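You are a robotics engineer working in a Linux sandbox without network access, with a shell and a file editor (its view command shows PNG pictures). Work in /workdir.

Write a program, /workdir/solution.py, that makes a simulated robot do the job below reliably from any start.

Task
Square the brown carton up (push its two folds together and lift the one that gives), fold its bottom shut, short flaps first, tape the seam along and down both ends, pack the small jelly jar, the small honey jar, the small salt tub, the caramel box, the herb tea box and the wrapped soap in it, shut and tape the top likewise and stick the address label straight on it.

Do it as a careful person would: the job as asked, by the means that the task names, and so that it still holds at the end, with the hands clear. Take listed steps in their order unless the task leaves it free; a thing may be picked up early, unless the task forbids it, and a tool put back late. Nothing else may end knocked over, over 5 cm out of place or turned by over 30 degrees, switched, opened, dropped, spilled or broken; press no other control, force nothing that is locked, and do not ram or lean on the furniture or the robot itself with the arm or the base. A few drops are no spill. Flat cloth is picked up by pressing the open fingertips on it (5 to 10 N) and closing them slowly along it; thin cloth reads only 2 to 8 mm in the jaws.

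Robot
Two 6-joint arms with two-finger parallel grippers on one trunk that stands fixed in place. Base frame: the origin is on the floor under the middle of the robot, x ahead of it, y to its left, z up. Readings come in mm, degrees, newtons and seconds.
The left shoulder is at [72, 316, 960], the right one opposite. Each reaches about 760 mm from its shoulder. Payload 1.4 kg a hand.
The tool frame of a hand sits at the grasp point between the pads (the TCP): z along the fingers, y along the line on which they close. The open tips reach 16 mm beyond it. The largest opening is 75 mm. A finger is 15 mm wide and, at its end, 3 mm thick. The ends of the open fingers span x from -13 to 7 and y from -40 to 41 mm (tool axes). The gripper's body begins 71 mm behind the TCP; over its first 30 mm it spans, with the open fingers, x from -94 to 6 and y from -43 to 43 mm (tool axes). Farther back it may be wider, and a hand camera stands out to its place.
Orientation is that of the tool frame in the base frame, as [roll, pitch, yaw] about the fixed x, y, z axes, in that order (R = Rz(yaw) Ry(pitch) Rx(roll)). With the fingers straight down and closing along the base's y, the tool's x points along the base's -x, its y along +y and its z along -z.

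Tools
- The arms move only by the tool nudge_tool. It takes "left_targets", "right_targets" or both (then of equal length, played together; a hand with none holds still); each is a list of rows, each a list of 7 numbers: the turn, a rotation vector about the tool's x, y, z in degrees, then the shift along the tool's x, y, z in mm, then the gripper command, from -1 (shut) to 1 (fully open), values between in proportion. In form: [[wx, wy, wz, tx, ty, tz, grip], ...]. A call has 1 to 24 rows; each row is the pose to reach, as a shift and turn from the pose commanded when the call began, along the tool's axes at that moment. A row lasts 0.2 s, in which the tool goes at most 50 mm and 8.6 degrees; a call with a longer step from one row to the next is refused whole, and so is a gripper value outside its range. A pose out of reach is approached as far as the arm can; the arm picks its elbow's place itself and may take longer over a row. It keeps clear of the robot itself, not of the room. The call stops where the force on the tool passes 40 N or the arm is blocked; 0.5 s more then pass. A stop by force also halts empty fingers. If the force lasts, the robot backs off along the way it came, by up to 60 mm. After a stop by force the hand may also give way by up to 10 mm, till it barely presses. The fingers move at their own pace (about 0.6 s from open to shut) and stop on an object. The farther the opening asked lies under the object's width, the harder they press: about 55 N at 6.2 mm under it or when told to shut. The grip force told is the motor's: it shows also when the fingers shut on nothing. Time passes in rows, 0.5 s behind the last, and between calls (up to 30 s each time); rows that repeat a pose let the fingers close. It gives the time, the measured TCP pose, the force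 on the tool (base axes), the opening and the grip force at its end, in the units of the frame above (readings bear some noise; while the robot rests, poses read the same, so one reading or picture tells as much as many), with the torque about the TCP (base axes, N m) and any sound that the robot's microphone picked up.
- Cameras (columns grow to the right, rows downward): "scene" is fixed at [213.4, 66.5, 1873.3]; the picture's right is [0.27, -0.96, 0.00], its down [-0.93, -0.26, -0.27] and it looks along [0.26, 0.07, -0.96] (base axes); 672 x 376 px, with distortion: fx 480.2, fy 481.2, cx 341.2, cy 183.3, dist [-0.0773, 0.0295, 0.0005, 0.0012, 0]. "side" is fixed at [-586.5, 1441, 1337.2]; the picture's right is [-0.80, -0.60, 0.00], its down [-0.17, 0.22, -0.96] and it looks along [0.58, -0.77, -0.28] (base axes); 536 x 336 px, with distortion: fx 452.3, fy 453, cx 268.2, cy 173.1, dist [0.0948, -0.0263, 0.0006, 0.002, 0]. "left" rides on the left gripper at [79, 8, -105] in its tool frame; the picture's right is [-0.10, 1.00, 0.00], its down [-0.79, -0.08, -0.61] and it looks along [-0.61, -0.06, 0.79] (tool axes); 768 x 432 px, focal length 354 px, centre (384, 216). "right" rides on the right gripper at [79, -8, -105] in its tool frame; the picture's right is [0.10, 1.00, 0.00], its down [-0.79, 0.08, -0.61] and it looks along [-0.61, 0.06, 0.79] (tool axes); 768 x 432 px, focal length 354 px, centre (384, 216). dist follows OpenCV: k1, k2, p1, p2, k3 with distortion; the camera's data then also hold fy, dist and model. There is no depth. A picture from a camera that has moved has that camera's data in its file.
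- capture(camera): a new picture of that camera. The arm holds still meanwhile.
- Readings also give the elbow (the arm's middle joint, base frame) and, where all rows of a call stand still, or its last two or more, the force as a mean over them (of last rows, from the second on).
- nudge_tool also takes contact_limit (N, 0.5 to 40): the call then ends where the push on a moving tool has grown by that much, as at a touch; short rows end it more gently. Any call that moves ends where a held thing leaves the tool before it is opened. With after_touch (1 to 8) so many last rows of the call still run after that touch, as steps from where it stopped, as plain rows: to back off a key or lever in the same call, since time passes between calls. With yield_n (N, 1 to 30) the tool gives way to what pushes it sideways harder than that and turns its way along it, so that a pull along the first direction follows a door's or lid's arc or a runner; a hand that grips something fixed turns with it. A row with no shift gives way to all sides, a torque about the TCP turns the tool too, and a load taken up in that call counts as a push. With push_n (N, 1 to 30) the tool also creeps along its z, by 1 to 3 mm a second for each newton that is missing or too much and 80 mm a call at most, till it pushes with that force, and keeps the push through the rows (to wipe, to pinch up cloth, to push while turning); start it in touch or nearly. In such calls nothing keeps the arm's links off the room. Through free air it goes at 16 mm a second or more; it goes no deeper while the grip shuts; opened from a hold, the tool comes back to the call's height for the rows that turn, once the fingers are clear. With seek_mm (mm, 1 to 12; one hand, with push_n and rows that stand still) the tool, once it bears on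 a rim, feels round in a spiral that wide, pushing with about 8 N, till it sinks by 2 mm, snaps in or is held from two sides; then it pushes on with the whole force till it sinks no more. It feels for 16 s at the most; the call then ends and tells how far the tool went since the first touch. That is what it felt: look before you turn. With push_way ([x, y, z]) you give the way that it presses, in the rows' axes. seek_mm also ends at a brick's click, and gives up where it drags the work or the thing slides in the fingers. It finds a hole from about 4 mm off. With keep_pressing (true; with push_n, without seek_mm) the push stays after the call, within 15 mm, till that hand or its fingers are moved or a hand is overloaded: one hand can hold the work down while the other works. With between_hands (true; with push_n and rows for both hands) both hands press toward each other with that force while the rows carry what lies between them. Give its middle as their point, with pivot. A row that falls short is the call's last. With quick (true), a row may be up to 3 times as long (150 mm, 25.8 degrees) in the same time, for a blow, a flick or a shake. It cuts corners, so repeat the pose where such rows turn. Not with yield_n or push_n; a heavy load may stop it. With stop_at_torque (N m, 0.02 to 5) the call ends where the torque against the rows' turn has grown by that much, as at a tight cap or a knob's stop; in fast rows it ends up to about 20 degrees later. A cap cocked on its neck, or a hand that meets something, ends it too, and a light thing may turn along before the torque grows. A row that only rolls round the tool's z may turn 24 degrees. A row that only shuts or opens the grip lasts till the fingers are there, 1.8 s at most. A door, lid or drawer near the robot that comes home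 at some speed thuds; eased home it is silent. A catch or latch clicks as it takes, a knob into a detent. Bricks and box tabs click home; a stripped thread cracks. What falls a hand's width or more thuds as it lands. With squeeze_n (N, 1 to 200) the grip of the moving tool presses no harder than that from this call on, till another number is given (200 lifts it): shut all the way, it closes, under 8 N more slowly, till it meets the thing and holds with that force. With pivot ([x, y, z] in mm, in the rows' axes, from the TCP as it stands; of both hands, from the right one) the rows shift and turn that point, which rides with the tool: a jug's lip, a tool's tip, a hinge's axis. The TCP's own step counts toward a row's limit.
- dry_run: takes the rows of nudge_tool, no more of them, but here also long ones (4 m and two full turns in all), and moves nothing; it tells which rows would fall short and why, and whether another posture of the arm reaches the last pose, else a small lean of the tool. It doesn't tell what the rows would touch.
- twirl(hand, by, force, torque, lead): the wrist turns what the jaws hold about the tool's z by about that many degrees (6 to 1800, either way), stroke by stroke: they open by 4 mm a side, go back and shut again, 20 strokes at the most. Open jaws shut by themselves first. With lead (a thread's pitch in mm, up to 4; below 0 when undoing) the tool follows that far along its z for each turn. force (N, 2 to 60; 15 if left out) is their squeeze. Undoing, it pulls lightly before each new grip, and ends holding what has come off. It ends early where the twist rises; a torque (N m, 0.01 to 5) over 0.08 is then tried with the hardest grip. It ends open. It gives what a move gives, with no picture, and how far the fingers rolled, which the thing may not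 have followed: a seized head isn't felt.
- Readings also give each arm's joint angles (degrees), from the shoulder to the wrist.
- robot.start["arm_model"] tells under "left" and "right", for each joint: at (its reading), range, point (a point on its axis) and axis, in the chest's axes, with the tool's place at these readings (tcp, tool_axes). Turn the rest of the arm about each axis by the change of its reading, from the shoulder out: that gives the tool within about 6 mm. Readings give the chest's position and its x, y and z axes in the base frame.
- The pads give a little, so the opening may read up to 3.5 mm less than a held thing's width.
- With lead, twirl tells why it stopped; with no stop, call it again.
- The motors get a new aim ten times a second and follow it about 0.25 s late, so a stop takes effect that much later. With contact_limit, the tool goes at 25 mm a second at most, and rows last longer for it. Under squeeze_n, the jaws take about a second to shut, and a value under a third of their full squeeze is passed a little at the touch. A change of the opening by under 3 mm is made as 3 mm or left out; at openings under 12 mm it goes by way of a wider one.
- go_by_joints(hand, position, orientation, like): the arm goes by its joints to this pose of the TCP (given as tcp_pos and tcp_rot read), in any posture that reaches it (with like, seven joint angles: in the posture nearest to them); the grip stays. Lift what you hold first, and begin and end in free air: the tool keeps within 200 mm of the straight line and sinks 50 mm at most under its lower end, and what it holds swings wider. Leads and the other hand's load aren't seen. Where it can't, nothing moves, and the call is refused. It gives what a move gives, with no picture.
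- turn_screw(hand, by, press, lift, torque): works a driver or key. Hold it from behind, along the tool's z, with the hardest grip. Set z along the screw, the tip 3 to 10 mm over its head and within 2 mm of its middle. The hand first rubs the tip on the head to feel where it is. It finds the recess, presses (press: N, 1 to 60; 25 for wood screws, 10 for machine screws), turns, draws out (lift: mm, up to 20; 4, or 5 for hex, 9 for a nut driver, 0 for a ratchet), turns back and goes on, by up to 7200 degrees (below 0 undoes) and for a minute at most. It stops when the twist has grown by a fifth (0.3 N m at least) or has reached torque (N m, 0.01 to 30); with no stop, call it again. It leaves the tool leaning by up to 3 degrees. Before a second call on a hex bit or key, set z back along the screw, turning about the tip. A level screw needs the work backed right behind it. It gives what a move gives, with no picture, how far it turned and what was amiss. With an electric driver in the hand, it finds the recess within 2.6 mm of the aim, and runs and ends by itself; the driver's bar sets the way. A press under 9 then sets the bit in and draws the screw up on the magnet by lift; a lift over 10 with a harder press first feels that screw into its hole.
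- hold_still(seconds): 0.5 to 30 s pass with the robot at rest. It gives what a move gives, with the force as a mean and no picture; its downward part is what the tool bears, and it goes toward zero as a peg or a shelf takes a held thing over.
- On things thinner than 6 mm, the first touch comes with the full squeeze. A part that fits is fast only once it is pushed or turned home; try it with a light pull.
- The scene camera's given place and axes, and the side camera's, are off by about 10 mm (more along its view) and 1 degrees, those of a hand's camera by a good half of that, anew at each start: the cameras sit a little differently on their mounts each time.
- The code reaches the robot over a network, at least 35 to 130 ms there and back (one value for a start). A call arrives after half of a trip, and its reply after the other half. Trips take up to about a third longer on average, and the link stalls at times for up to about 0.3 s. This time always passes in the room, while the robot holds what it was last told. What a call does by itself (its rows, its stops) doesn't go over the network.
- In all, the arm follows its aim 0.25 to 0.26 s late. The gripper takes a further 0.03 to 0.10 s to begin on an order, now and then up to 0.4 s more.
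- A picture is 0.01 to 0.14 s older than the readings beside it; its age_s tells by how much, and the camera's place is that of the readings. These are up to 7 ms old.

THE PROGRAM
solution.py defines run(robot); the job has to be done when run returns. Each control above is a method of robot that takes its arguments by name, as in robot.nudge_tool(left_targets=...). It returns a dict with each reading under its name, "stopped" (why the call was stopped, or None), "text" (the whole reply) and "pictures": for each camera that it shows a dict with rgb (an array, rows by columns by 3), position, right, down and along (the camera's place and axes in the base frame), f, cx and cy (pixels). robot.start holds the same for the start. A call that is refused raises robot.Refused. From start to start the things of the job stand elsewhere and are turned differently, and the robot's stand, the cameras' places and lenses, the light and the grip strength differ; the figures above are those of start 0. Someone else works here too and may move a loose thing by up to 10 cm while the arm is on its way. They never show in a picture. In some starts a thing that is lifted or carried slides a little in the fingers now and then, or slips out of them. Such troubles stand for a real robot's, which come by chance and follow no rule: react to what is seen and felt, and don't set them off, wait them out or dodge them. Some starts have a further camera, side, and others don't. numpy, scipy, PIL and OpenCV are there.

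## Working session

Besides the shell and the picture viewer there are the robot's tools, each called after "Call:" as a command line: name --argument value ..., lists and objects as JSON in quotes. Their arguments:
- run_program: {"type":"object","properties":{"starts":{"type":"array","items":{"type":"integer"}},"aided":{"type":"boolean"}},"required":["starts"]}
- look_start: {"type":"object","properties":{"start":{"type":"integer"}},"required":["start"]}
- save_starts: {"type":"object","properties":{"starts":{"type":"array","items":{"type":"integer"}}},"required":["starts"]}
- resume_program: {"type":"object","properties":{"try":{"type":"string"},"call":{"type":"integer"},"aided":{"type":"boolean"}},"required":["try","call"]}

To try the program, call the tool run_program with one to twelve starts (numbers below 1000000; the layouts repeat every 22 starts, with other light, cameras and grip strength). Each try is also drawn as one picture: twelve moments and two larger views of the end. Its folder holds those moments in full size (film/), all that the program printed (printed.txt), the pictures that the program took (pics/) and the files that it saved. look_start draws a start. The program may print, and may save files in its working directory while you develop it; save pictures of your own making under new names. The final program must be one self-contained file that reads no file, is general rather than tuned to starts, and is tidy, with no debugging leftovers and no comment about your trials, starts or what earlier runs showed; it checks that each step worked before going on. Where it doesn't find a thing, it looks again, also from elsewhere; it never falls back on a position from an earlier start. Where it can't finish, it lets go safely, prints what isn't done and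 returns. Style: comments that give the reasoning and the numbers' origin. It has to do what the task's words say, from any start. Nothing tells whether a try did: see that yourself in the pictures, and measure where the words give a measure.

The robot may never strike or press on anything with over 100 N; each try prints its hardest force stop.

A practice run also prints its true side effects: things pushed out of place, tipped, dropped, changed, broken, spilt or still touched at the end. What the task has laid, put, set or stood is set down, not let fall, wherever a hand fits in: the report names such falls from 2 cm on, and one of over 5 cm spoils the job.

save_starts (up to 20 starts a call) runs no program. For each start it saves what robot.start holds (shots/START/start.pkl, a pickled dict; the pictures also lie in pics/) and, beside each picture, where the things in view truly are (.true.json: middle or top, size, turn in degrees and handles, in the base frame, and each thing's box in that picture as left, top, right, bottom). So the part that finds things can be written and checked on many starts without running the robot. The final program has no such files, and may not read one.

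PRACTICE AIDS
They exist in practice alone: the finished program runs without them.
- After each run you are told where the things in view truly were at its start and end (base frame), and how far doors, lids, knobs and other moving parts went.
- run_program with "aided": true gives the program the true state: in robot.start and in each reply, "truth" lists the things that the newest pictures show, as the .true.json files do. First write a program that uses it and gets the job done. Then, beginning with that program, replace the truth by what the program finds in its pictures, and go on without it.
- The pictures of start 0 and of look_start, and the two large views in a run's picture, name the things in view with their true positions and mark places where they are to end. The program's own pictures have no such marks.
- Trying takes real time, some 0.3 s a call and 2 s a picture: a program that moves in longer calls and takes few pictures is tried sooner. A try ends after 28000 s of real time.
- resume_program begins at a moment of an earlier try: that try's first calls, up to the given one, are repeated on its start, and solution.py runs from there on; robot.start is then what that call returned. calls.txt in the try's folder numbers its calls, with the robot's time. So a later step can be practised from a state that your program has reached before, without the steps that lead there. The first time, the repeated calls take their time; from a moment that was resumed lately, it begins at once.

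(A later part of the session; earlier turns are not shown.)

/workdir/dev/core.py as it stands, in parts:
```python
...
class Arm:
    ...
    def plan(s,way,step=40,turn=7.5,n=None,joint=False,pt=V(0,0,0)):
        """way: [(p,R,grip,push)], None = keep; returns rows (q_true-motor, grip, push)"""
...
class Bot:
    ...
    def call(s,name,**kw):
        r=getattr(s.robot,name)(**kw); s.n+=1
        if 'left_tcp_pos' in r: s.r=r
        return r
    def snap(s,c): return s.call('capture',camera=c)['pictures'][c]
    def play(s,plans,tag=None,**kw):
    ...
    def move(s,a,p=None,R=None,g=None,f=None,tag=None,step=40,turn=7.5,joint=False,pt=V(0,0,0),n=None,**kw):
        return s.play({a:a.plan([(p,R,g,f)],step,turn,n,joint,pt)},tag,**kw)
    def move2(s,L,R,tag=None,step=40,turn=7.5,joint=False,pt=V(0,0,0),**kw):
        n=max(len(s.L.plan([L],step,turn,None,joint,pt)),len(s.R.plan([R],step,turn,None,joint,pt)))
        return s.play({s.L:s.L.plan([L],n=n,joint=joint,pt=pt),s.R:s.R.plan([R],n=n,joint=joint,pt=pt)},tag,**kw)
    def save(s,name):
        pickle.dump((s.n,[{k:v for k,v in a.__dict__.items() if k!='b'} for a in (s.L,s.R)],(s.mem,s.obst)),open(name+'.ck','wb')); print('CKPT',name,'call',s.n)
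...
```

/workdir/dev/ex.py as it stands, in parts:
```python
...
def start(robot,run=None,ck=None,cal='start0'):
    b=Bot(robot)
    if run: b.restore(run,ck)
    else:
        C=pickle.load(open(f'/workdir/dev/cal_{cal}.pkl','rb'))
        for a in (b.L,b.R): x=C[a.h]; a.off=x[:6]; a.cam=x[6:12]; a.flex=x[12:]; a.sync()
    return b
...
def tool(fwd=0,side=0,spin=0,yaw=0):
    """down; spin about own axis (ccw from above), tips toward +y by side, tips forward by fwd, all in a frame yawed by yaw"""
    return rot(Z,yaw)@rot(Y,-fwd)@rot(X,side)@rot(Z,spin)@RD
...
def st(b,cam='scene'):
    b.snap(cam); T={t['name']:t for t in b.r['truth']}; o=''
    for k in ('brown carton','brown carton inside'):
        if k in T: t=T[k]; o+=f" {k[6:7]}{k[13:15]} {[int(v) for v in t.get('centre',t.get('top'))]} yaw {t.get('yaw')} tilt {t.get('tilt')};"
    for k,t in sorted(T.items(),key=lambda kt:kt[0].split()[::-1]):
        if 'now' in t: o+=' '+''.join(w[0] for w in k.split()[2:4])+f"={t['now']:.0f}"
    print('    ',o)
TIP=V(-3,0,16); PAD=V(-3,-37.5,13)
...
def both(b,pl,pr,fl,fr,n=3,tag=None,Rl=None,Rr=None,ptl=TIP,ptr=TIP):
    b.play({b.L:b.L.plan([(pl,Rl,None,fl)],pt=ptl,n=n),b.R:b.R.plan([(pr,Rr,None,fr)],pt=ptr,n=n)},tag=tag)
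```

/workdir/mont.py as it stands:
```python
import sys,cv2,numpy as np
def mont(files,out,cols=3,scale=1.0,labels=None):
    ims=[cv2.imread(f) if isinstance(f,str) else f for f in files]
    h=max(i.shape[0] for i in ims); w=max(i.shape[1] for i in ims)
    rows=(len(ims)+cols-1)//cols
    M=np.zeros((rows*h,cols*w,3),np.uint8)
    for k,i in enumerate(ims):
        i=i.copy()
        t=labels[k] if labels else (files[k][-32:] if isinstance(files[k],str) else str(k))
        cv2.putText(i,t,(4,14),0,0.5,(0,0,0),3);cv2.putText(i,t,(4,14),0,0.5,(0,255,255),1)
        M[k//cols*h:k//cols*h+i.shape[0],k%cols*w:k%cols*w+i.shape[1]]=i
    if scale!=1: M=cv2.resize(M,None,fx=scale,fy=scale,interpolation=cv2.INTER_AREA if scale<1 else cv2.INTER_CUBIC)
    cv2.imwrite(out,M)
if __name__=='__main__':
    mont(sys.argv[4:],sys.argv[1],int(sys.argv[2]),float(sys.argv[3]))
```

```bash
cd /workdir; cat dev/ex.py dev/job.py dev/lib.py
```

```text
from core import *
def start(robot,run=None,ck=None,cal='start0'):
    b=Bot(robot)
    if run: b.restore(run,ck)
    else:
        C=pickle.load(open(f'/workdir/dev/cal_{cal}.pkl','rb'))
        for a in (b.L,b.R): x=C[a.h]; a.off=x[:6]; a.cam=x[6:12]; a.flex=x[12:]; a.sync()
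    return b
def settle(b,a,n=2,tol=2.5,tag='settle'):
    for i in range(n):
        if np.linalg.norm(a.p-a.aim[0])<tol: break
        a.trim=a.trim+a.motor(*a.aim)[0]-a.q(); b.move(a,tag='')
    b.show(a,tag)
def look(b,a,eye,at,lift=20,g=-1):
    b.move(a,*look_near(a.h,eye,at,lift),g,joint=True,tag=''); b.snap(a.h)
GAM=30; GRIP=V(45,0,-12); RPT=toolR(GAM).T@(ROLLER-GRIP)
def pick_gun(b):
    a=b.R; G=rot(Z,45); R=G@toolR(GAM); p=V(545,-319,749)+G@GRIP
    b.move(a,p+Z*120,R,1,joint=True); b.move(a,p+Z*40); b.move(a,p,step=10); settle(b,a); a.trim*=0
    b.move(a,g=-1,n=5); a.load=(4.3,toolR(GAM).T@(V(105,10,0)-GRIP)); b.move(a,p+Z*180,step=20)
def lean(az,deg,y):
    """tool pointing down, leaning its tips toward azimuth az by deg; closing axis near y"""
    return frame(V(cosd(az)*sind(deg),sind(az)*sind(deg),-cosd(deg)),y=y)
RD=frame(-Z,x=-X)
def tool(fwd=0,side=0,spin=0,yaw=0):
    """down; spin about own axis (ccw from above), tips toward +y by side, tips forward by fwd, all in a frame yawed by yaw"""
    return rot(Z,yaw)@rot(Y,-fwd)@rot(X,side)@rot(Z,spin)@RD
def truth(b,name):
    for t in b.r.get('truth',[]):
        if t['name']==name: b.mem[name]=t
    return b.mem.get(name)
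def st(b,cam='scene'):
    b.snap(cam); T={t['name']:t for t in b.r['truth']}; o=''
    for k in ('brown carton','brown carton inside'):
        if k in T: t=T[k]; o+=f" {k[6:7]}{k[13:15]} {[int(v) for v in t.get('centre',t.get('top'))]} yaw {t.get('yaw')} tilt {t.get('tilt')};"
    for k,t in sorted(T.items(),key=lambda kt:kt[0].split()[::-1]):
        if 'now' in t: o+=' '+''.join(w[0] for w in k.split()[2:4])+f"={t['now']:.0f}"
    print('    ',o)
TIP=V(-3,0,16); PAD=V(-3,-37.5,13)
def pickplace(b,a,p,q,R=None):
    R=tool(0,0,0,0) if R is None else R
    b.move(a,p+Z*90,R,1,joint=True,tag=''); b.move(a,p,step=20,tag=''); b.move(a,g=-1,n=4,tag=''); b.move(a,p+Z*110,tag='')
    b.move(a,q+Z*110,joint=True,tag=''); b.move(a,q,step=20,tag=''); b.move(a,g=1,n=4,tag=''); b.move(a,q+Z*110,tag='')
def both(b,pl,pr,fl,fr,n=3,tag=None,Rl=None,Rr=None,ptl=TIP,ptr=TIP):
    b.play({b.L:b.L.plan([(pl,Rl,None,fl)],pt=ptl,n=n),b.R:b.R.plan([(pr,Rr,None,fr)],pt=ptr,n=n)},tag=tag)
from ex import *
CAP=V(-3,-10,2)
def prep17(b):
    L,R=b.L,b.R
    b.obst['feeder']=(V(570,335,757),V(75,55,39),np.eye(3)); b.obst['gun']=(V(590,-310,749),V(154,63,29),rot(Z,45))
    b.move(L,V(433,266,900),tool(),1,joint=True,tag=''); b.snap('left'); b.move(L,V(433,266,850),tag=''); b.snap('left')
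    pickplace(b,L,V(*truth(b,'small jelly jar')['centre'])+Z*10,V(330,560,762))
    b.move(R,V(485,-30,800),tool(15),1,joint=True,pt=TIP,tag=''); b.move(R,V(485,-30,732),pt=TIP,step=20,tag='')
    b.move(R,f=V(0,0,-4),pt=TIP,n=2,tag=''); b.move(R,V(455,-130,732),f=V(0,-2,-4),pt=TIP,step=15,tag=''); b.move(R,V(455,-130,800),f=0*X,pt=TIP,step=20,tag=''); st(b)
def square(b):
    L,R=b.L,b.R
    c=V(*truth(b,'brown carton inside')['top']); yl=c[1]+110; x=c[0]+45
    def fold(th): return V(x,yl-220-150*cosd(th),724+150*sind(th))
    def diag(th): return unit(V(0,220+150*cosd(th),-150*sind(th)))
    b.move(L,V(x,yl+20,780),tool(5,-35),-1,joint=True,pt=TIP,tag=''); b.move(R,V(x,yl-390,780),tool(5,0),-1,joint=True,pt=TIP,tag='')
    both(b,V(x,yl+15,725),V(x,yl-385,722),None,None,tag='')
    both(b,V(x,yl+3,725),V(x,yl-373,722),V(0,-3,-2),V(0,3,-1),tag='')
    both(b,None,None,V(0,-12,-3),V(0,12,-1),tag=''); both(b,None,V(x,yl-373,745),None,V(0,12,0),tag='')
    for f in (16,20,24,28):
        both(b,None,None,V(0,-f,-3),V(0,f,0),tag=''); st(b)
        if truth(b,'brown carton left wall')['now']>4: print('opened at',f); break
    for th,f in ((13,16),(22,14),(32,12),(45,9),(60,7),(75,5),(90,4),(100,3)):
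        d=diag(th)
        both(b,None,fold(th)+V(0,-4,-10),V(0,-f*d[1],-1),d*f,n=4,tag='',Rl=tool(5,-max(35,th-62)),Rr=tool(5+th/5,-th/10))
    st(b)
    b.play({R:R.plan([(fold(th)+V(0,-4,-10),None,None,0*X) for th in (85,70,55,40)]+[(fold(40)+V(0,-30,40),)],pt=TIP,step=15)},tag=''); st(b)
    th=truth(b,'brown carton left wall')['now']
    b.move(R,fold(th)+V(0,-30,40),tool(15,35),1,pt=CAP,tag=''); b.move(R,fold(th)+V(0,-4,4),pt=CAP,step=15,tag='')
    for th,f in ((60,5),(75,4),(90,3)):
        d=diag(th); both(b,None,fold(th)+V(0,-4,4),V(0,-f*d[1],-1),d*f,n=4,tag='',ptr=CAP)
    both(b,None,fold(105)+V(0,-4,4),V(0,-1,-1),V(0,1,-7),n=4,ptr=CAP,tag=''); st(b)
    b.move(L,V(x,yl+90,850),tool(5,-30),f=0*X,pt=TIP,tag='')
    b.play({R:R.plan([(fold(th)+V(0,-4,4),tool(22,35),None,V(0,0,-8)) for th in (120,135)],pt=CAP,step=10)}); st(b)
    b.call('hold_still',seconds=25)
    b.play({R:R.plan([(fold(th)+V(0,-4,4),None,None,V(0,0,0)) for th in (120,105,90)]+[(fold(85)+V(0,-50,60),)],pt=CAP,step=10)},tag=''); st(b)
def tip_up(b,c,r,zc,h,dx=0):
    """c: middle of the walls; pinch r in front of it, end with the middle at height zc"""
    L,R=b.L,b.R; p=c-X*r
    for a,k in ((L,1),(R,-1)):
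        b.move(a,p+V(0,k*150,100),tool(20,-48*k),-1,joint=True,pt=TIP,tag='')
    both(b,p+Y*135,p-Y*135,None,None,n=6,tag='')
    both(b,p+Y*117,p-Y*117,None,None,tag=''); both(b,None,None,V(0,-5.5,0),V(0,5.5,0)); st(b)
    for t,z in ((.33,.6),(.66,.85),(1,1)):
        q=p+(V(c[0]+dx,c[1],h)-p)*V(t,t,z)
        both(b,q+Y*117,q-Y*117,None,None,n=7,tag=''); st(b)
    q=V(c[0]+dx,c[1],zc+r)
    both(b,q+Y*117,q-Y*117,None,None,n=5); st(b)
    both(b,None,None,0*X,0*X,tag=''); both(b,q+Y*150,q-Y*150,None,None,tag=''); st(b)
def carton(b):
    for c in ('scene','left','right'):
        if c!='scene': b.snap(c)
        for k in ('brown carton left wall','brown carton right wall','brown carton'):
            if any(t['name']==k for t in b.r['truth']): truth(b,k); b.mem['t'+k]=b.n
        if all(b.mem.get('t'+k,-9)>b.n-3 for k in ('brown carton left wall','brown carton right wall','brown carton')): break
    cl,cr,cf=[V(*b.mem[k]['centre']) for k in ('brown carton left wall','brown carton right wall','brown carton')]
    C=(cl+cr)/2; a=unit((cl-cr)*V(1,1,0)); d=unit((cf-C)*V(1,1,0))
    if a[1]<0: a=-a
    if d[0]<0: d=-d
    return C,a,d
def az(v): return np.degrees(np.arctan2(v[1],v[0]))

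def short_flaps(b,tops=(0,30,60,90,110,130),g=.3):
    L,R=b.L,b.R
    C,a,d=carton(b); yaw=az(a)-90; print(C,a,d)
    def P(k,t,r=60,o=5): return C+k*110*a+Z*47+r*(Z*cosd(t)-k*a*sind(t))+o*(k*a*cosd(t)+Z*sind(t))
    def T(k): return tool(0,-30*k,-90*k,yaw)
    for h,k in((L,1),(R,-1)): b.move(h,P(k,0,60,40),T(k),g,joint=True,pt=TIP,tag='')
    for t in tops:
        both(b,P(1,t),P(-1,t),None,None,n=4,tag=None if t>80 else ''); st(b)
    b.snap('left'); b.save('short')
    both(b,P(1,90,60,20),P(-1,90,60,20),None,None,n=4,tag='');  both(b,P(1,30,80,30),P(-1,30,80,30),None,None,n=4,tag=''); st(b)
import numpy as np, time
from kin import *
class Bot:
    def __init__(s,robot):
        s.robot=robot; s.r=robot.start; s.verbose=True
        s.grip={h:(1.0 if s.r[h+'_finger_gap']>70 else (-1.0 if s.r[h+'_gripper_force']>5 else s.r[h+'_finger_gap']/37.5-1)) for h in SIDE}
        s.n=0
    def pose(s,h): return np.array(s.r[h+'_tcp_pos'],float),Rot.from_euler('xyz',s.r[h+'_tcp_rot'],degrees=True).as_matrix()
    def q(s,h): return np.delete(np.array(s.r[h+'_joint angles'],float),2)
    def force(s,h): return np.array(s.r[h+'_wrist_force'])
    def gap(s,h): return s.r[h+'_finger_gap']
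    def show(s,tag,hs=SIDE):
        for h in hs:
            print(f"#{s.n} {tag} t={s.r['clock']:.0f} {h[0]} p{s.pose(h)[0]} r{np.array(s.r[h+'_tcp_rot'])} F{s.force(h)} gap {s.gap(h)} gf {s.r[h+'_gripper_force']}",s.r['stopped'] or '',s.r.get('sound',''))
    def call(s,name,**kw):
        r=getattr(s.robot,name)(**kw); s.n+=1
        if 'left_tcp_pos' in r: s.r=r
        return r
    def snap(s,c):
        r=s.call('capture',camera=c); return r['pictures'][c]
    def play(s,paths,**kw):
        """paths: {hand:[(p,R,grip),...]} equal length; relative to the measured pose at the start"""
        n=len(next(iter(paths.values()))); ref={h:s.pose(h) for h in paths}
        for i in range(0,n,24):
            a={}
            for h,P in paths.items():
                p0,R0=ref[h]
                a[h+'_targets']=[[*map(float,np.degrees(Rot.from_matrix(R0.T@R).as_rotvec())),*map(float,R0.T@(p-p0)),float(g)] for p,R,g in P[i:i+24]]
                ref[h]=P[i:i+24][-1][:2]; s.grip[h]=P[i:i+24][-1][2]
            r=s.call('nudge_tool',**a,**kw)
            if r['stopped']: break
        return r
    def line(s,h,way,step=40,turn=7.5,n=None):
        p0,R0=s.pose(h); g0=s.grip[h]; out=[]
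        for w in way:
            p=p0 if w[0] is None else np.asarray(w[0],float); R=R0 if len(w)<2 or w[1] is None else w[1]; g=g0 if len(w)<3 else w[2]
            rv=Rot.from_matrix(R0.T@R).as_rotvec()
            k=n or max(1,int(np.ceil(max(np.linalg.norm(p-p0)/step,np.degrees(np.linalg.norm(rv))/turn))))
            out+=[(p0+(p-p0)*i/k,R0@Rot.from_rotvec(rv*i/k).as_matrix(),g) for i in range(1,k+1)]
            p0,R0,g0=p,R,g
        return out
    def jpath(s,h,p,R,g=None):
        q0=ik(h,*s.pose(h))[0]; q1,m=ik(h,np.asarray(p,float),R)
        if m<0: print('UNREACH',h,p,q1,m)
        g=s.grip[h] if g is None else g
        for k in range(1,80):
            P=[fk(h,q0+(q1-q0)*i/k) for i in range(k+1)]
            if all(np.linalg.norm(a[0]-b[0])<45 and np.degrees(Rot.from_matrix(a[1].T@b[1]).magnitude())<8 for a,b in zip(P,P[1:])): break
        return [(a,b,g) for a,b in P[1:]]
    def both(s,paths,**kw):
        n=max(map(len,paths.values()))
        return s.play({h:P+[P[-1]]*(n-len(P)) for h,P in paths.items()},**kw)
    def move(s,h,p=None,R=None,g=None,step=40,turn=7.5,tag='move',**kw):
        P=s.line(h,[(p,R,s.grip[h] if g is None else g)],step,turn)
        m=min(ik(h,a,b)[1] for a,b,_ in P)
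        if m<0: print('LIMIT',h,m,ik(h,*P[-1][:2])[0])
        r=s.play({h:P},**kw)
        if s.verbose: s.show(tag,[h])
        return r
    def jmove(s,h,p,R,g=None,tag='jmove'):
        r=s.play({h:s.jpath(h,p,R,g)})
        if s.verbose: s.show(tag,[h])
        return r
    def move2(s,L,Rr,step=40,turn=7.5,tag='move2',**kw):
        n=max(len(s.line('left',[L],step,turn)),len(s.line('right',[Rr],step,turn)))
        r=s.play({'left':s.line('left',[L],n=n),'right':s.line('right',[Rr],n=n)},**kw)
        if s.verbose: s.show(tag)
        return r
CAM={'left':(V(79,8,-105),unit([-0.61,-0.06,0.79])),'right':(V(79,-8,-105),unit([-0.61,0.06,0.79]))}
def look_pose(h,eye,at,lift=10):
    """camera at eye sees `at` (lift deg above picture centre, away from fingers)"""
    eye=np.asarray(eye,float); d=unit(np.asarray(at,float)-eye)
    hor=d*V(1,1,0)
    if np.linalg.norm(hor)<0.2: hor=(eye-BASE[h])*V(1,1,0)
    y=unit(np.cross(Z,hor))
    z=rot(y,37.6-lift)@d
    R=frame(z,y=y)
    return eye-R@CAM[h][0],R
def look_near(h,eye,at,lift=15):
    eye=np.asarray(eye,float)
    for k in range(60):
        p,R=look_pose(h,eye,at,lift)
        if ik(h,p,R)[1]>6: return p,R
        eye=eye+unit((BASE[h]-eye)*V(1,1,0))*8
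    raise Exception('no look')
def toolR(gam): return np.c_[V(-cosd(gam),0,-sind(gam)),Y,V(sind(gam),0,-cosd(gam))]
def gunR(D,al):
    u=-D*cosd(al)-Z*sind(al); v=-D*sind(al)+Z*cosd(al); return np.c_[u,v,np.cross(u,v)]
ROLLER=V(235,-33,0)
def hold(b,h,g,n=4,**kw):
    p,R=b.pose(h); r=b.play({h:[(p,R,g)]*n},**kw)
    if b.verbose: b.show('grip',[h])
    return r
def tr(b,*keys):
    for t in b.r.get('truth',[]):
        if any(k in t['name'] for k in keys):
            n=t['name'].replace('brown carton','c').replace(' flap','').replace('bottom','B').replace('top','T')
            print('  ',n,t['now'] if 'now' in t else (t.get('centre',t.get('top')),t.get('yaw'),t.get('tilt')),end=';')
    print()
def settle(b,h,p,R,n=2,tol=3):
    v=b.verbose; b.verbose=False
    for i in range(n):
        if np.linalg.norm(b.pose(h)[0]-p)<tol: break
        b.move(h,p,R)
    b.verbose=v
    if v: b.show('settled',[h])
```

View /workdir/start0/pics/000_scene.png

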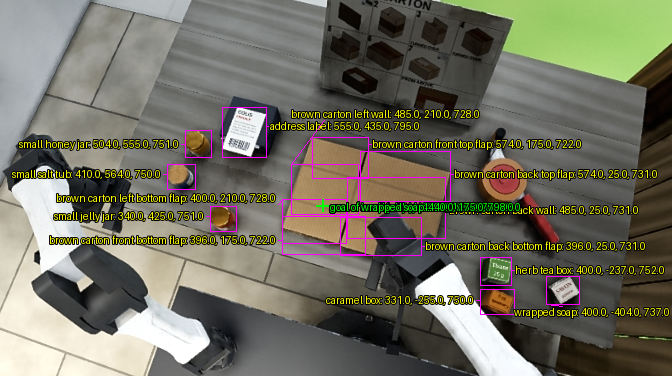

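```bash
cd /workdir; cat dev/vw.py dev/cam.py dev/lay.py; ls runs/023_start17 runs/023_start17/film; cat shots/17/pics/000_scene.true.json | head -c 5000
```

```text
import sys,glob,os,cv2
sys.path.insert(0,'/workdir')
from mont import mont
# usage: vw.py cols scale [run|-] patterns...   hand pictures are turned upright
cols=int(sys.argv[1]); sc=float(sys.argv[2]); run=sys.argv[3]
run=sorted(glob.glob('/workdir/runs/*'),key=lambda f:int(os.path.basename(f).split('_')[0]))[-1] if run=='-' else glob.glob('/workdir/runs/%03d_*'%int(run))[0]
fs=[]
for p in sys.argv[4:] or ['pics/*']:
    fs+=[f for f in sorted(glob.glob(run+'/'+p)) if f.endswith(('png','jpg'))]
if not sys.argv[4:]: fs=[f for f in fs if '/000_' not in f]
ims=[]
for f in fs:
    i=cv2.imread(f)
    if f.endswith(('left.png','right.png')): i=i[::-1,::-1].copy()
    ims.append(i)
mont(ims,'/workdir/v/a.png',cols,sc,[os.path.basename(f)[:-4] for f in fs]); print(run,len(fs))
import json,cv2,numpy as np
from kin import *
def load(f):
    d=json.load(open(f[:-4]+'.json')); d={k:(np.array(v) if isinstance(v,list) else v) for k,v in d.items()}
    d['rgb']=cv2.imread(f)[:,:,::-1].copy(); return d
def camR(p): 
    M=np.c_[p['right'],p['down'],p['along']]; u,_,v=np.linalg.svd(M); return u@v
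def Kd(p): return np.array([[p['f'],0,p['cx']],[0,p.get('fy',p['f']),p['cy']],[0,0,1.]]),np.array(p.get('dist',[0,0,0,0,0]),float)
def proj(p,P):
    K,d=Kd(p); Q=(np.asarray(P,float).reshape(-1,3)-p['position'])@camR(p)
    return cv2.projectPoints(Q,np.zeros(3),np.zeros(3),K,d)[0].reshape(-1,2)
def rays(p,uv):
    K,d=Kd(p); n=cv2.undistortPoints(np.asarray(uv,float).reshape(-1,1,2),K,d).reshape(-1,2)
    return np.c_[n,np.ones(len(n))]@camR(p).T
def onz(p,uv,z):
    r=rays(p,uv); return p['position']+r*((z-p['position'][2])/r[:,2])[:,None]
def ortho(p,x0,x1,y0,y1,z,s=1.0):
    xs=np.arange(x1,x0,-1/s); ys=np.arange(y1,y0,-1/s)
    G=np.stack(np.meshgrid(xs,ys,indexing='ij'),-1); P=np.c_[G.reshape(-1,2),np.full(G.shape[0]*G.shape[1],z)]
    uv=proj(p,P).reshape(G.shape).astype(np.float32)
    return cv2.remap(p['rgb'],uv[...,0],uv[...,1],cv2.INTER_CUBIC)
import json,glob,cv2,numpy as np,sys,pickle
sys.path.insert(0,'/workdir/dev'); sys.path.insert(0,'/workdir')
from cam import *
from mont import mont
def things(n):
    o={}
    for f in glob.glob(f'/workdir/shots/{n}/pics/*.true.json'):
        d=json.load(open(f))
        for t in (d if isinstance(d,list) else d['things']): o[t['name']]=t
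    return o
if __name__=='__main__':
    ims=[]
    for n in range(22):
        p=load(f'/workdir/shots/{n}/pics/000_scene.png'); s=0.3
        im=ortho(p,0,950,-700,800,720,s)[:,:,::-1].copy()
        px=lambda x,y:(int((800-y)*s),int((950-x)*s))
        T=things(n)
        for k,t in T.items():
            if 'size' in t and 'centre' in t and k!='brown carton':
                c=np.array(t['centre']); R=rot(Z,t['yaw']); w,l=t['size'][:2]
                cv2.polylines(im,[np.array([px(*(c+R@V(a*w/2,b*l/2,0))[:2]) for a,b in((1,1),(1,-1),(-1,-1),(-1,1))])],True,(0,255,255),1)
        t=T.get('brown carton inside')
        if t:
            R=rot(Z,t['yaw']+90); c=np.array(t['top'])+R@V(45,-75,0)
            cv2.polylines(im,[np.array([px(*(c+R@V(a*127,b*185,0))[:2]) for a,b in((1,1),(1,-1),(-1,-1),(-1,1))])],True,(0,0,255),1)
        for y in(300,-300): cv2.circle(im,px(60,y),int(520*s),(255,0,0),1); cv2.circle(im,px(60,y),3,(255,0,0),-1)
        ims.append(im)
    mont(ims[:12],'/workdir/v/a.png',4,1,[str(i) for i in range(12)]); mont(ims[12:],'/workdir/v/b.png',4,1,[str(i) for i in range(12,22)])
runs/023_start17:
calls.txt
film
film.png
pics
printed.txt
rel.ck
short.ck
solution.py
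square.ck
up.ck

runs/023_start17/film:
00_0s.png
01_17s.png
02_29s.png
03_36s.png
04_47s.png
05_60s.png
06_100s.png
07_105s.png
08_112s.png
09_120s.png
10_125s.png
11_129s.png
{"time_s": 0.0, "things": [{"name": "brown carton", "centre": [485.0, 75.0, 722.0], "size": [220.0, 101.0, 4.0], "yaw": -90.0, "tilt": 0, "foot_top_z": [720.0, 723.0]}, {"name": "small jelly jar", "centre": [433.0, 266.0, 751.0], "size": [52.0, 51.0, 62.0], "yaw": -35.0, "tilt": 0, "foot_top_z": [720.0, 782.0]}, {"name": "brown carton inside", "top": [440.0, 75.0, 798.0], "size": [208.0, 138.0], "yaw": -90.0}, {"name": "small honey jar", "centre": [507.0, 452.0, 751.0], "size": [52.0, 51.0, 62.0], "yaw": -70.0, "tilt": 0, "foot_top_z": [720.0, 782.0], "box": [253, 45, 271, 62]}, {"name": "small salt tub", "centre": [341.0, 399.0, 750.0], "size": [51.0, 50.0, 60.0], "yaw": 109.0, "tilt": 0, "foot_top_z": [720.0, 780.0], "box": [226, 102, 243, 115]}, {"name": "caramel box", "centre": [333.0, -496.0, 750.0], "size": [52.0, 40.0, 60.0], "yaw": 93.0, "tilt": 0, "foot_top_z": [720.0, 780.0], "box": [441, 292, 469, 319]}, {"name": "herb tea box", "centre": [327.0, -334.0, 752.0], "size": [50.0, 50.0, 64.0], "yaw": -88.0, "tilt": 0, "foot_top_z": [720.0, 784.0], "box": [398, 257, 426, 283]}, {"name": "wrapped soap", "centre": [347.0, -421.0, 737.0], "size": [54.0, 42.0, 34.0], "yaw": 63.0, "tilt": 0, "foot_top_z": [720.0, 754.0], "box": [426, 272, 449, 296]}, {"name": "address label", "centre": [555.0, 335.0, 795.0], "size": [76.0, 114.0, 0.0], "yaw": -90.0, "tilt": 0, "foot_top_z": [794.0, 796.0], "box": [292, 42, 319, 71]}, {"name": "brown carton back bottom flap", "centre": [396.0, -75.0, 731.0], "handles": [[366.0, -111.0, 731.0]], "moves": "turns", "axis": [0.0, -1.0, 0.0], "pivot": [434.0, -75.0, 731.0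], "now": 0.0, "shut_open": [90.0, 0.0], "box": [327, 162, 356, 191]}, {"name": "brown carton left bottom flap", "centre": [400.0, 110.0, 728.0], "handles": [[370.0, 86.0, 729.0]], "moves": "turns", "axis": [0.0, -1.0, 0.03], "pivot": [438.0, 110.0, 728.0], "now": 0.0, "shut_open": [90.0, 0.0], "box": [293, 129, 343, 177]}, {"name": "brown carton front bottom flap", "centre": [396.0, 75.0, 722.0], "handles": [[366.0, 111.0, 722.0]], "moves": "turns", "axis": [0.0, 1.0, 0.0], "pivot": [434.0, 75.0, 722.0], "now": 0.0, "shut_open": [90.0, 0.0], "box": [292, 148, 343, 192]}, {"name": "brown carton back wall", "centre": [485.0, -75.0, 731.0], "moves": "turns", "axis": [-1.0, 0.0, 0.0], "pivot": [485.0, -185.0, 729.0], "now": 178.0, "shut_open": [90.0, 0.0], "box": [343, 137, 418, 207]}, {"name": "brown carton left wall", "centre": [485.0, 110.0, 728.0], "moves": "turns", "axis": [-1.0, 0.0, 0.0], "pivot": [485.0, 35.0, 729.0], "now": 2.0, "shut_open": [90.0, 0.0], "box": [308, 108, 364, 160]}, {"name": "label feeder", "centre": [581.0, 335.0, 757.0], "size": [120.0, 118.0, 75.0], "yaw": -90.0, "tilt": 0, "foot_top_z": [720.0, 795.0], "box": [278, 33, 330, 90]}, {"name": "brown carton back top flap", "centre": [574.0, -75.0, 731.0], "handles": [[604.0, -75.0, 731.0]], "moves": "turns", "axis": [0.0, 1.0, 0.0], "pivot": [536.0, -75.0, 731.0], "now": 0.0, "shut_open": [90.0, 0.0], "box": [365, 121, 433, 183]}]}
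```

```bash
cd /workdir; cat > solution.py <<'E'
import sys; sys.path.insert(0,'/workdir/dev')
from job import *
def run(robot):
    b=start(robot,'023_start17','square'); L,R=b.L,b.R
    st(b)
    c=V(475,22,722)+Z*77; p=c
    for a,k in ((L,1),(R,-1)):
        b.move(a,p+V(0,k*150,100),tool(20,-48*k),-1,joint=True,pt=TIP,tag='')
    for ln,f in ((48,4),(48,7),(48,10),(38,4),(38,7),(60,4),(60,7)):
        both(b,p+Y*135,p-Y*135,0*X,0*X,n=6,tag='',Rl=tool(20,-ln),Rr=tool(20,ln))
        both(b,p+Y*117,p-Y*117,None,None,tag=''); both(b,None,None,V(0,-f,0),V(0,f,0),tag='')
        both(b,p+Y*117+Z*30,p-Y*117+Z*30,None,None,n=5,tag=(ln,f)); b.call('hold_still',seconds=2); b.snap('scene')
        print([(t['name'][13:],t['centre'],t.get('now',t.get('tilt'))) for t in b.r['truth'] if t['name'] in('brown carton','brown carton left wall','brown carton right wall')])
        both(b,p+Y*117,p-Y*117,None,None,tag='')
E
```

```text
(no output)
```

Call:
resume_program --try "runs/023_start17" --call 54 --aided true

```text
start 17: the program ran to its end; ended at 165 s after 52 calls; force stops 0; side effects: parcel right is still touched; parcel left is still touched; picture: runs/026_start17/film.png
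truly, at the start (base frame, mm): brown carton middle [485.0, 75.0, 722.0], turned -90.0 degrees; small jelly jar middle [433.0, 266.0, 751.0], turned -35.0 degrees; brown carton inside top [440.0, 75.0, 798.0], turned -90.0 degrees; small honey jar middle [507.0, 452.0, 751.0], turned -70.0 degrees; small salt tub middle [341.0, 399.0, 750.0], turned 109.0 degrees; caramel box middle [333.0, -496.0, 750.0], turned 93.0 degrees; herb tea box middle [327.0, -334.0, 752.0], turned -88.0 degrees; wrapped soap middle [347.0, -421.0, 737.0], turned 63.0 degrees; address label middle [555.0, 335.0, 795.0], turned -90.0 degrees; brown carton back bottom flap middle [396.0, -75.0, 731.0], turned to 0.0 degrees (shut 90.0, open 0.0); brown carton left bottom flap middle [400.0, 110.0, 728.0], turned to 0.0 degrees (shut 90.0, open 0.0); brown carton front bottom flap middle [396.0, 75.0, 722.0], turned to 0.0 degrees (shut 90.0, open 0.0); brown carton back wall middle [485.0, -75.0, 731.0], turned to 178.0 degrees (shut 90.0, open 0.0); brown carton left wall middle [485.0, 110.0, 728.0], turned to 2.0 degrees (shut 90.0, open 0.0); label feeder middle [581.0, 335.0, 757.0], turned -90.0 degrees; brown carton back top flap middle [574.0, -75.0, 731.0], turned to 0.0 degrees (shut 90.0, open 0.0)
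truly, at the end (base frame, mm): brown carton middle [467.0, 11.0, 722.0], turned -92.0 degrees; small jelly jar middle [335.0, 551.0, 751.0], turned -34.0 degrees; small honey jar middle [507.0, 452.0, 751.0], turned -70.0 degrees; small salt tub middle [341.0, 399.0, 750.0], turned 109.0 degrees; caramel box middle [333.0, -496.0, 750.0], turned 93.0 degrees; herb tea box middle [327.0, -334.0, 752.0], turned -88.0 degrees; wrapped soap middle [347.0, -421.0, 737.0], turned 63.0 degrees; address label middle [555.0, 335.0, 795.0], turned -90.0 degrees; brown carton left wall middle [471.0, 129.0, 798.0], turned to 94.7 degrees (shut 90.0, open 0.0); brown carton right wall middle [463.0, -94.0, 799.0], turned to 94.7 degrees (shut 90.0, open 0.0); brown carton left bottom flap middle [386.0, 132.0, 798.0], turned to -0.0 degrees (shut 90.0, open 0.0); brown carton right bottom flap middle [379.0, -91.0, 798.0], turned to 0.0 degrees (shut 90.0, open 0.0); brown carton right top flap middle [548.0, -97.0, 798.0], turned to 0.0 degrees (shut 90.0, open 0.0); brown carton left top flap middle [556.0, 127.0, 798.0], turned to -0.0 degrees (shut 90.0, open 0.0); brown carton back wall middle [467.0, 24.0, 875.0], turned to 85.3 degrees (shut 90.0, open 0.0); brown carton back bottom flap middle [378.0, 27.0, 875.0], turned to 0.0 degrees (shut 90.0, open 0.0)
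truly, parts that move: brown carton back bottom flap turns from 90 (shut) to 0 (open) degrees: 0 at the start, 0 to 0 on the way, 0 at the end; brown carton left bottom flap turns from 90 (shut) to 0 (open) degrees: 0 at the start, 0 to 0 on the way, -0 at the end; brown carton front bottom flap turns from 90 (shut) to 0 (open) degrees: 0 at the start, 0 to 0.5 on the way, 0.5 at the end; brown carton back wall turns from 90 (shut) to 0 (open) degrees: 178 at the start, 51.8 to 178 on the way, 85.3 at the end; brown carton left wall turns from 90 (shut) to 0 (open) degrees: 2 at the start, 2 to 128.2 on the way, 94.7 at the end; brown carton back top flap turns from 90 (shut) to 0 (open) degrees: 0 at the start, 0 to 0 on the way, 0 at the end; brown carton left top flap turns from 90 (shut) to 0 (open) degrees: -0 at the start, -0 to -0 on the way, -0 at the end; brown carton right wall turns from 90 (shut) to 0 (open) degrees: 92.5 at the start, 86.8 to 128.2 on the way, 94.7 at the end
      bb=0 lb=-0 rb=0 lt=-0 rt=0 bw=88 lw=92 rw=92
#61 (48, 4) l p[464 147 835] err[-5 -4 -3] 1deg felt[ 0.1 -2.6 0.7] gap 0.0
#61 (48, 4) r p[ 464 -102 836] err[-4 5 -2] 1deg felt[-0  2.3 0.7] gap 0.0
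[('left wall', [475.0, 131.0, 799.0], 88.8), ('right wall', [474.0, -93.0, 800.0], 88.8)]
#68 (48, 7) l p[464 144 834] err[-5 -7 -4] 1deg felt[-0.5 -4.3 1.4] gap 0.0
#68 (48, 7) r p[ 461 -100 836] err[-7 7 -2] 2deg felt[0 4.8 0.6] gap 0.0
[('left wall', [477.0, 126.0, 823.0], 107.1), ('right wall', [465.0, -95.0, 798.0], 107.1)]
#75 (48, 10) l p[464 135 839] err[ -4 -16  1] 3deg felt[-1.1 -4.4 1.8] gap 0.0
#75 (48, 10) r p[454 -86 841] err[-15 21  3] 5deg felt[0.2 3.7 0.9] gap 0.0
[('left wall', [476.0, 119.0, 828.0], 126.7), ('right wall', [447.0, -99.0, 791.0], 126.7)]
#82 (38, 4) l p[464 141 837] err[-4 -8 -3] 2deg felt[-0.2 -1.3 2 ] gap 0.0
#82 (38, 4) r p[465 -96 842] err[-3 9 2] 2deg felt[-0.3 1.4 0.4] gap 0.0
[('left wall', [476.0, 125.0, 820.0], 108.6), ('right wall', [455.0, -96.0, 797.0], 108.6)]
#89 (38, 7) l p[464 139 838] err[-4 -9 -2] 2deg felt[-1.2 -3.5 2 ] gap 0.0
#89 (38, 7) r p[465 -91 845] err[-3 14 5] 3deg felt[-0.5 3.4 0.2] gap 0.0
[('left wall', [478.0, 125.0, 827.0], 114.5), ('right wall', [461.0, -95.0, 796.0], 114.5)]
#96 (60, 4) l p[463 147 832] err[-7 -6 -3] 2deg felt[-0.5 -1.8 0.5] gap 0.0
#96 (60, 4) r p[ 464 -105 833] err[-5 4 -2] 2deg felt[0.3 3 0.1] gap 0.0
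[('left wall', [472.0, 127.0, 799.0], 92.0), ('right wall', [462.0, -96.0, 799.0], 92.0)]
#103 (60, 7) l p[462 147 832] err[-8 -6 -4] 2deg felt[-0.3 -4.8 0.5] gap 0.0
#103 (60, 7) r p[ 465 -104 834] err[-5 5 -1] 2deg felt[ 0.4 5.7 -0.1] gap 0.0
[('left wall', [471.0, 128.0, 798.0], 93.2), ('right wall', [463.0, -96.0, 799.0], 93.2)]
```

```bash
cd /workdir
cat > solution.py <<'E'
import sys; sys.path.insert(0,'/workdir/dev')
from job import *
def pp(b):
    b.snap('scene'); print([(t['name'][13:],t['centre'],t.get('now',t.get('tilt'))) for t in b.r['truth'] if t['name'] in('brown carton','brown carton left wall','brown carton right wall')])
def run(robot):
    b=start(robot,'023_start17','square'); L,R=b.L,b.R
    c=V(475,22,799); O=0*X
    def go(p,f,g=None,tag='',**k): b.move2((p+Y*110,tool(f),g),(p-Y*110,tool(f),g),tag=tag,**k)
    go(c+V(-150,0,130),40,0.1,joint=True)
    go(c+V(-165,0,35),65,joint=True,tag='pre'); b.snap('left'); b.snap('right')
    go(c+V(-112,0,15),65,step=15,tag='in'); b.snap('left'); b.snap('right')
    b.play({a:a.plan([(None,None,-1)],n=6) for a in (L,R)},squeeze_n=4); pp(b)
    for x,z,f in((-100,60,55),(-70,120,45),(-40,170,35),(-10,195,30)):
        go(c+V(x,0,z),f,step=15,tag='up'); pp(b)
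    b.call('hold_still',seconds=3); pp(b); b.snap('left')
    b.save('hang')
    go(c+V(15,0,163),30,step=10,tag='down'); pp(b)
    b.play({a:a.plan([(None,None,0)],n=4) for a in (L,R)},squeeze_n=200)
    go(c+V(-30,0,230),30); pp(b); b.save('up')
E
```

```text
(no output)
```

Call:
resume_program --try "runs/023_start17" --call 54 --aided true

```text
start 17: the program ran to its end; ended at 119 s after 25 calls; force stops 0; side effects: none; picture: runs/027_start17/film.png
truly, at the start (base frame, mm): brown carton middle [485.0, 75.0, 722.0], turned -90.0 degrees; small jelly jar middle [433.0, 266.0, 751.0], turned -35.0 degrees; brown carton inside top [440.0, 75.0, 798.0], turned -90.0 degrees; small honey jar middle [507.0, 452.0, 751.0], turned -70.0 degrees; small salt tub middle [341.0, 399.0, 750.0], turned 109.0 degrees; caramel box middle [333.0, -496.0, 750.0], turned 93.0 degrees; herb tea box middle [327.0, -334.0, 752.0], turned -88.0 degrees; wrapped soap middle [347.0, -421.0, 737.0], turned 63.0 degrees; address label middle [555.0, 335.0, 795.0], turned -90.0 degrees; brown carton back bottom flap middle [396.0, -75.0, 731.0], turned to 0.0 degrees (shut 90.0, open 0.0); brown carton left bottom flap middle [400.0, 110.0, 728.0], turned to 0.0 degrees (shut 90.0, open 0.0); brown carton front bottom flap middle [396.0, 75.0, 722.0], turned to 0.0 degrees (shut 90.0, open 0.0); brown carton back wall middle [485.0, -75.0, 731.0], turned to 178.0 degrees (shut 90.0, open 0.0); brown carton left wall middle [485.0, 110.0, 728.0], turned to 2.0 degrees (shut 90.0, open 0.0); label feeder middle [581.0, 335.0, 757.0], turned -90.0 degrees; brown carton back top flap middle [574.0, -75.0, 731.0], turned to 0.0 degrees (shut 90.0, open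 0.0)
truly, at the end (base frame, mm): brown carton middle [620.0, -15.0, 722.0], turned -89.0 degrees; small jelly jar middle [335.0, 551.0, 751.0], turned -34.0 degrees; brown carton inside top [575.0, -15.0, 799.0], turned -89.0 degrees; small honey jar middle [507.0, 452.0, 751.0], turned -70.0 degrees; small salt tub middle [341.0, 399.0, 750.0], turned 109.0 degrees; caramel box middle [333.0, -496.0, 750.0], turned 93.0 degrees; herb tea box middle [327.0, -334.0, 752.0], turned -88.0 degrees; wrapped soap middle [347.0, -421.0, 737.0], turned 63.0 degrees; address label middle [555.0, 335.0, 795.0], turned -90.0 degrees; brown carton back bottom flap middle [530.0, -33.0, 875.0], turned to -0.9 degrees (shut 90.0, open 0.0); brown carton back wall middle [619.0, -31.0, 875.0], turned to 96.4 degrees (shut 90.0, open 0.0); brown carton left bottom flap middle [533.0, 87.0, 798.0], turned to 1.1 degrees (shut 90.0, open 0.0); brown carton right bottom flap middle [536.0, -136.0, 798.0], turned to 0.0 degrees (shut 90.0, open 0.0); brown carton left wall middle [618.0, 89.0, 799.0], turned to 83.6 degrees (shut 90.0, open 0.0); brown carton right wall middle [621.0, -135.0, 798.0], turned to 83.6 degrees (shut 90.0, open 0.0); brown carton back top flap middle [708.0, -30.0, 875.0], turned to 0.0 degrees (shut 90.0, open 0.0)
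truly, parts that move: brown carton back bottom flap turns from 90 (shut) to 0 (open) degrees: 0 at the start, -0.9 to 0.9 on the way, -0.9 at the end; brown carton left bottom flap turns from 90 (shut) to 0 (open) degrees: 0 at the start, -0.6 to 1.1 on the way, 1.1 at the end; brown carton front bottom flap turns from 90 (shut) to 0 (open) degrees: 0 at the start, 0 to 0.7 on the way, 0.7 at the end; brown carton back wall turns from 90 (shut) to 0 (open) degrees: 178 at the start, 84 to 178 on the way, 96.4 at the end; brown carton left wall turns from 90 (shut) to 0 (open) degrees: 2 at the start, 2 to 96 on the way, 83.6 at the end; brown carton back top flap turns from 90 (shut) to 0 (open) degrees: 0 at the start, 0 to 0 on the way, 0 at the end; brown carton left top flap turns from 90 (shut) to 0 (open) degrees: -0 at the start, -0 to -0 on the way, -0 at the end; brown carton right wall turns from 90 (shut) to 0 (open) degrees: 92.5 at the start, 83.6 to 96 on the way, 83.6 at the end
  CLEAR 55 {('left', 'mount'): (2.0, 'rod'), ('right', 'mount'): (2.0, 'rod')}
#56 pre l p[327 118 852] err[ 17 -14 18] 9deg felt[-11.5 -1.7 34.4] gap 41.2
#56 pre r p[327 -74 858] err[17 14 24] 8deg felt[ 0.7 7.6 23.2] gap 40.9
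#59 in l p[377 116 824] err[ 14 -16 10] 9deg felt[-0.5 -2 23 ] gap 41.2
#59 in r p[373 -73 825] err[10 15 11] 9deg felt[11.7 6.2 12.5] gap 40.9
#62 l p[379 117 825] err[ 16 -15 11] 9deg felt[-1.8 -2.2 23.6] gap 3.3
#62 r p[374 -72 825] err[11 16 11] 9deg felt[10.1 5.8 14.1] gap 0.0
[('', [512.0, 1.0, 722.0], 1), ('left wall', [515.0, 112.0, 799.0], 89.5), ('right wall', [508.0, -111.0, 799.0], 89.5)]
#64 up l p[396 114 865] err[ 21 -18  6] 8deg felt[ 2.3 -1.6 13.7] gap 3.3
#64 up r p[395 -74 867] err[20 14 8] 9deg felt[ 5.9 3.7 12.6] gap 0.0
[('', [511.0, 0.0, 739.0], 9), ('left wall', [525.0, 111.0, 816.0], 89.3), ('right wall', [522.0, -113.0, 815.0], 89.3)]
#66 up l p[430 114 919] err[ 25 -18  0] 9deg felt[ 7.7 -1.7 3.8] gap 3.3
#66 up r p[434 -74 927] err[29 14 8] 9deg felt[9.1 3.1 3.7] gap 0.0
[('', [518.0, -1.0, 768.0], 20), ('left wall', [547.0, 109.0, 847.0], 92.7), ('right wall', [541.0, -114.0, 834.0], 92.7)]
#68 up l p[467 113 963] err[ 32 -19 -6] 9deg felt[ 9.8 -2.6 -0.3] gap 3.3
#68 up r p[471 -74 970] err[36 14 1] 9deg felt[11.4 3.8 -1.2] gap 0.0
[('', [527.0, 0.0, 794.0], 31), ('left wall', [570.0, 109.0, 871.0], 94.2), ('right wall', [561.0, -114.0, 849.0], 94.2)]
#70 up l p[501 111 984] err[ 36 -21 -10] 9deg felt[13.4 -4 -1.5] gap 3.3
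#70 up r p[500 -74 975] err[ 35 14 -19] 11deg felt[17  6.8 1.2] gap 0.0
[('', [546.0, 0.0, 807.0], 36), ('left wall', [598.0, 108.0, 883.0], 96.0), ('right wall', [584.0, -114.0, 855.0], 96.0)]
[('', [546.0, 0.0, 807.0], 36), ('left wall', [598.0, 108.0, 883.0], 96.0), ('right wall', [584.0, -114.0, 855.0], 96.0)]
CKPT hang call 74
#75 down l p[522 110 954] err[ 32 -22 -8] 9deg felt[14.5 -3.9 -4 ] gap 3.3
#75 down r p[521 -73 948] err[ 31 15 -14] 9deg felt[16.3 5.4 -2.8] gap 0.0
[('', [570.0, -8.0, 791.0], 35), ('left wall', [619.0, 102.0, 854.0], 89.8), ('right wall', [610.0, -122.0, 854.0], 89.8)]
#77 l p[523 110 955] err[ 33 -22 -7] 8deg felt[14.2 -3.8 -3.9] gap 37.3
#77 r p[523 -72 949] err[ 33 16 -13] 9deg felt[15.8 5.2 -2.7] gap 38.0
[('', [620.0, -15.0, 722.0], 0), ('left wall', [618.0, 89.0, 799.0], 83.6), ('right wall', [621.0, -135.0, 798.0], 83.6)]
CKPT up call 79
```

```bash
cd /workdir; head -20 runs/027_start17/printed.txt; python3 dev/vw.py 3 0.7 - 'pics/*left.png' 'pics/*right.png' 'film/0[89]*' 'film/1*'
```

```text
  CLEAR 55 {('left', 'mount'): (2.0, 'rod'), ('right', 'mount'): (2.0, 'rod')}
#56 pre l p[327 118 852] err[ 17 -14 18] 9deg felt[-11.5 -1.7 34.4] gap 41.2
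#56 pre r p[327 -74 858] err[17 14 24] 8deg felt[ 0.7 7.6 23.2] gap 40.9
#59 in l p[377 116 824] err[ 14 -16 10] 9deg felt[-0.5 -2 23 ] gap 41.2
#59 in r p[373 -73 825] err[10 15 11] 9deg felt[11.7 6.2 12.5] gap 40.9
#62 l p[379 117 825] err[ 16 -15 11] 9deg felt[-1.8 -2.2 23.6] gap 3.3
#62 r p[374 -72 825] err[11 16 11] 9deg felt[10.1 5.8 14.1] gap 0.0
[('', [512.0, 1.0, 722.0], 1), ('left wall', [515.0, 112.0, 799.0], 89.5), ('right wall', [508.0, -111.0, 799.0], 89.5)]
#64 up l p[396 114 865] err[ 21 -18  6] 8deg felt[ 2.3 -1.6 13.7] gap 3.3
#64 up r p[395 -74 867] err[20 14 8] 9deg felt[ 5.9 3.7 12.6] gap 0.0
[('', [511.0, 0.0, 739.0], 9), ('left wall', [525.0, 111.0, 816.0], 89.3), ('right wall', [522.0, -113.0, 815.0], 89.3)]
#66 up l p[430 114 919] err[ 25 -18  0] 9deg felt[ 7.7 -1.7 3.8] gap 3.3
#66 up r p[434 -74 927] err[29 14 8] 9deg felt[9.1 3.1 3.7] gap 0.0
[('', [518.0, -1.0, 768.0], 20), ('left wall', [547.0, 109.0, 847.0], 92.7), ('right wall', [541.0, -114.0, 834.0], 92.7)]
#68 up l p[467 113 963] err[ 32 -19 -6] 9deg felt[ 9.8 -2.6 -0.3] gap 3.3
#68 up r p[471 -74 970] err[36 14 1] 9deg felt[11.4 3.8 -1.2] gap 0.0
[('', [527.0, 0.0, 794.0], 31), ('left wall', [570.0, 109.0, 871.0], 94.2), ('right wall', [561.0, -114.0, 849.0], 94.2)]
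#70 up l p[501 111 984] err[ 36 -21 -10] 9deg felt[13.4 -4 -1.5] gap 3.3
#70 up r p[500 -74 975] err[ 35 14 -19] 11deg felt[17  6.8 1.2] gap 0.0
[('', [546.0, 0.0, 807.0], 36), ('left wall', [598.0, 108.0, 883.0], 96.0), ('right wall', [584.0, -114.0, 855.0], 96.0)]
/workdir/runs/027_start17 9
```

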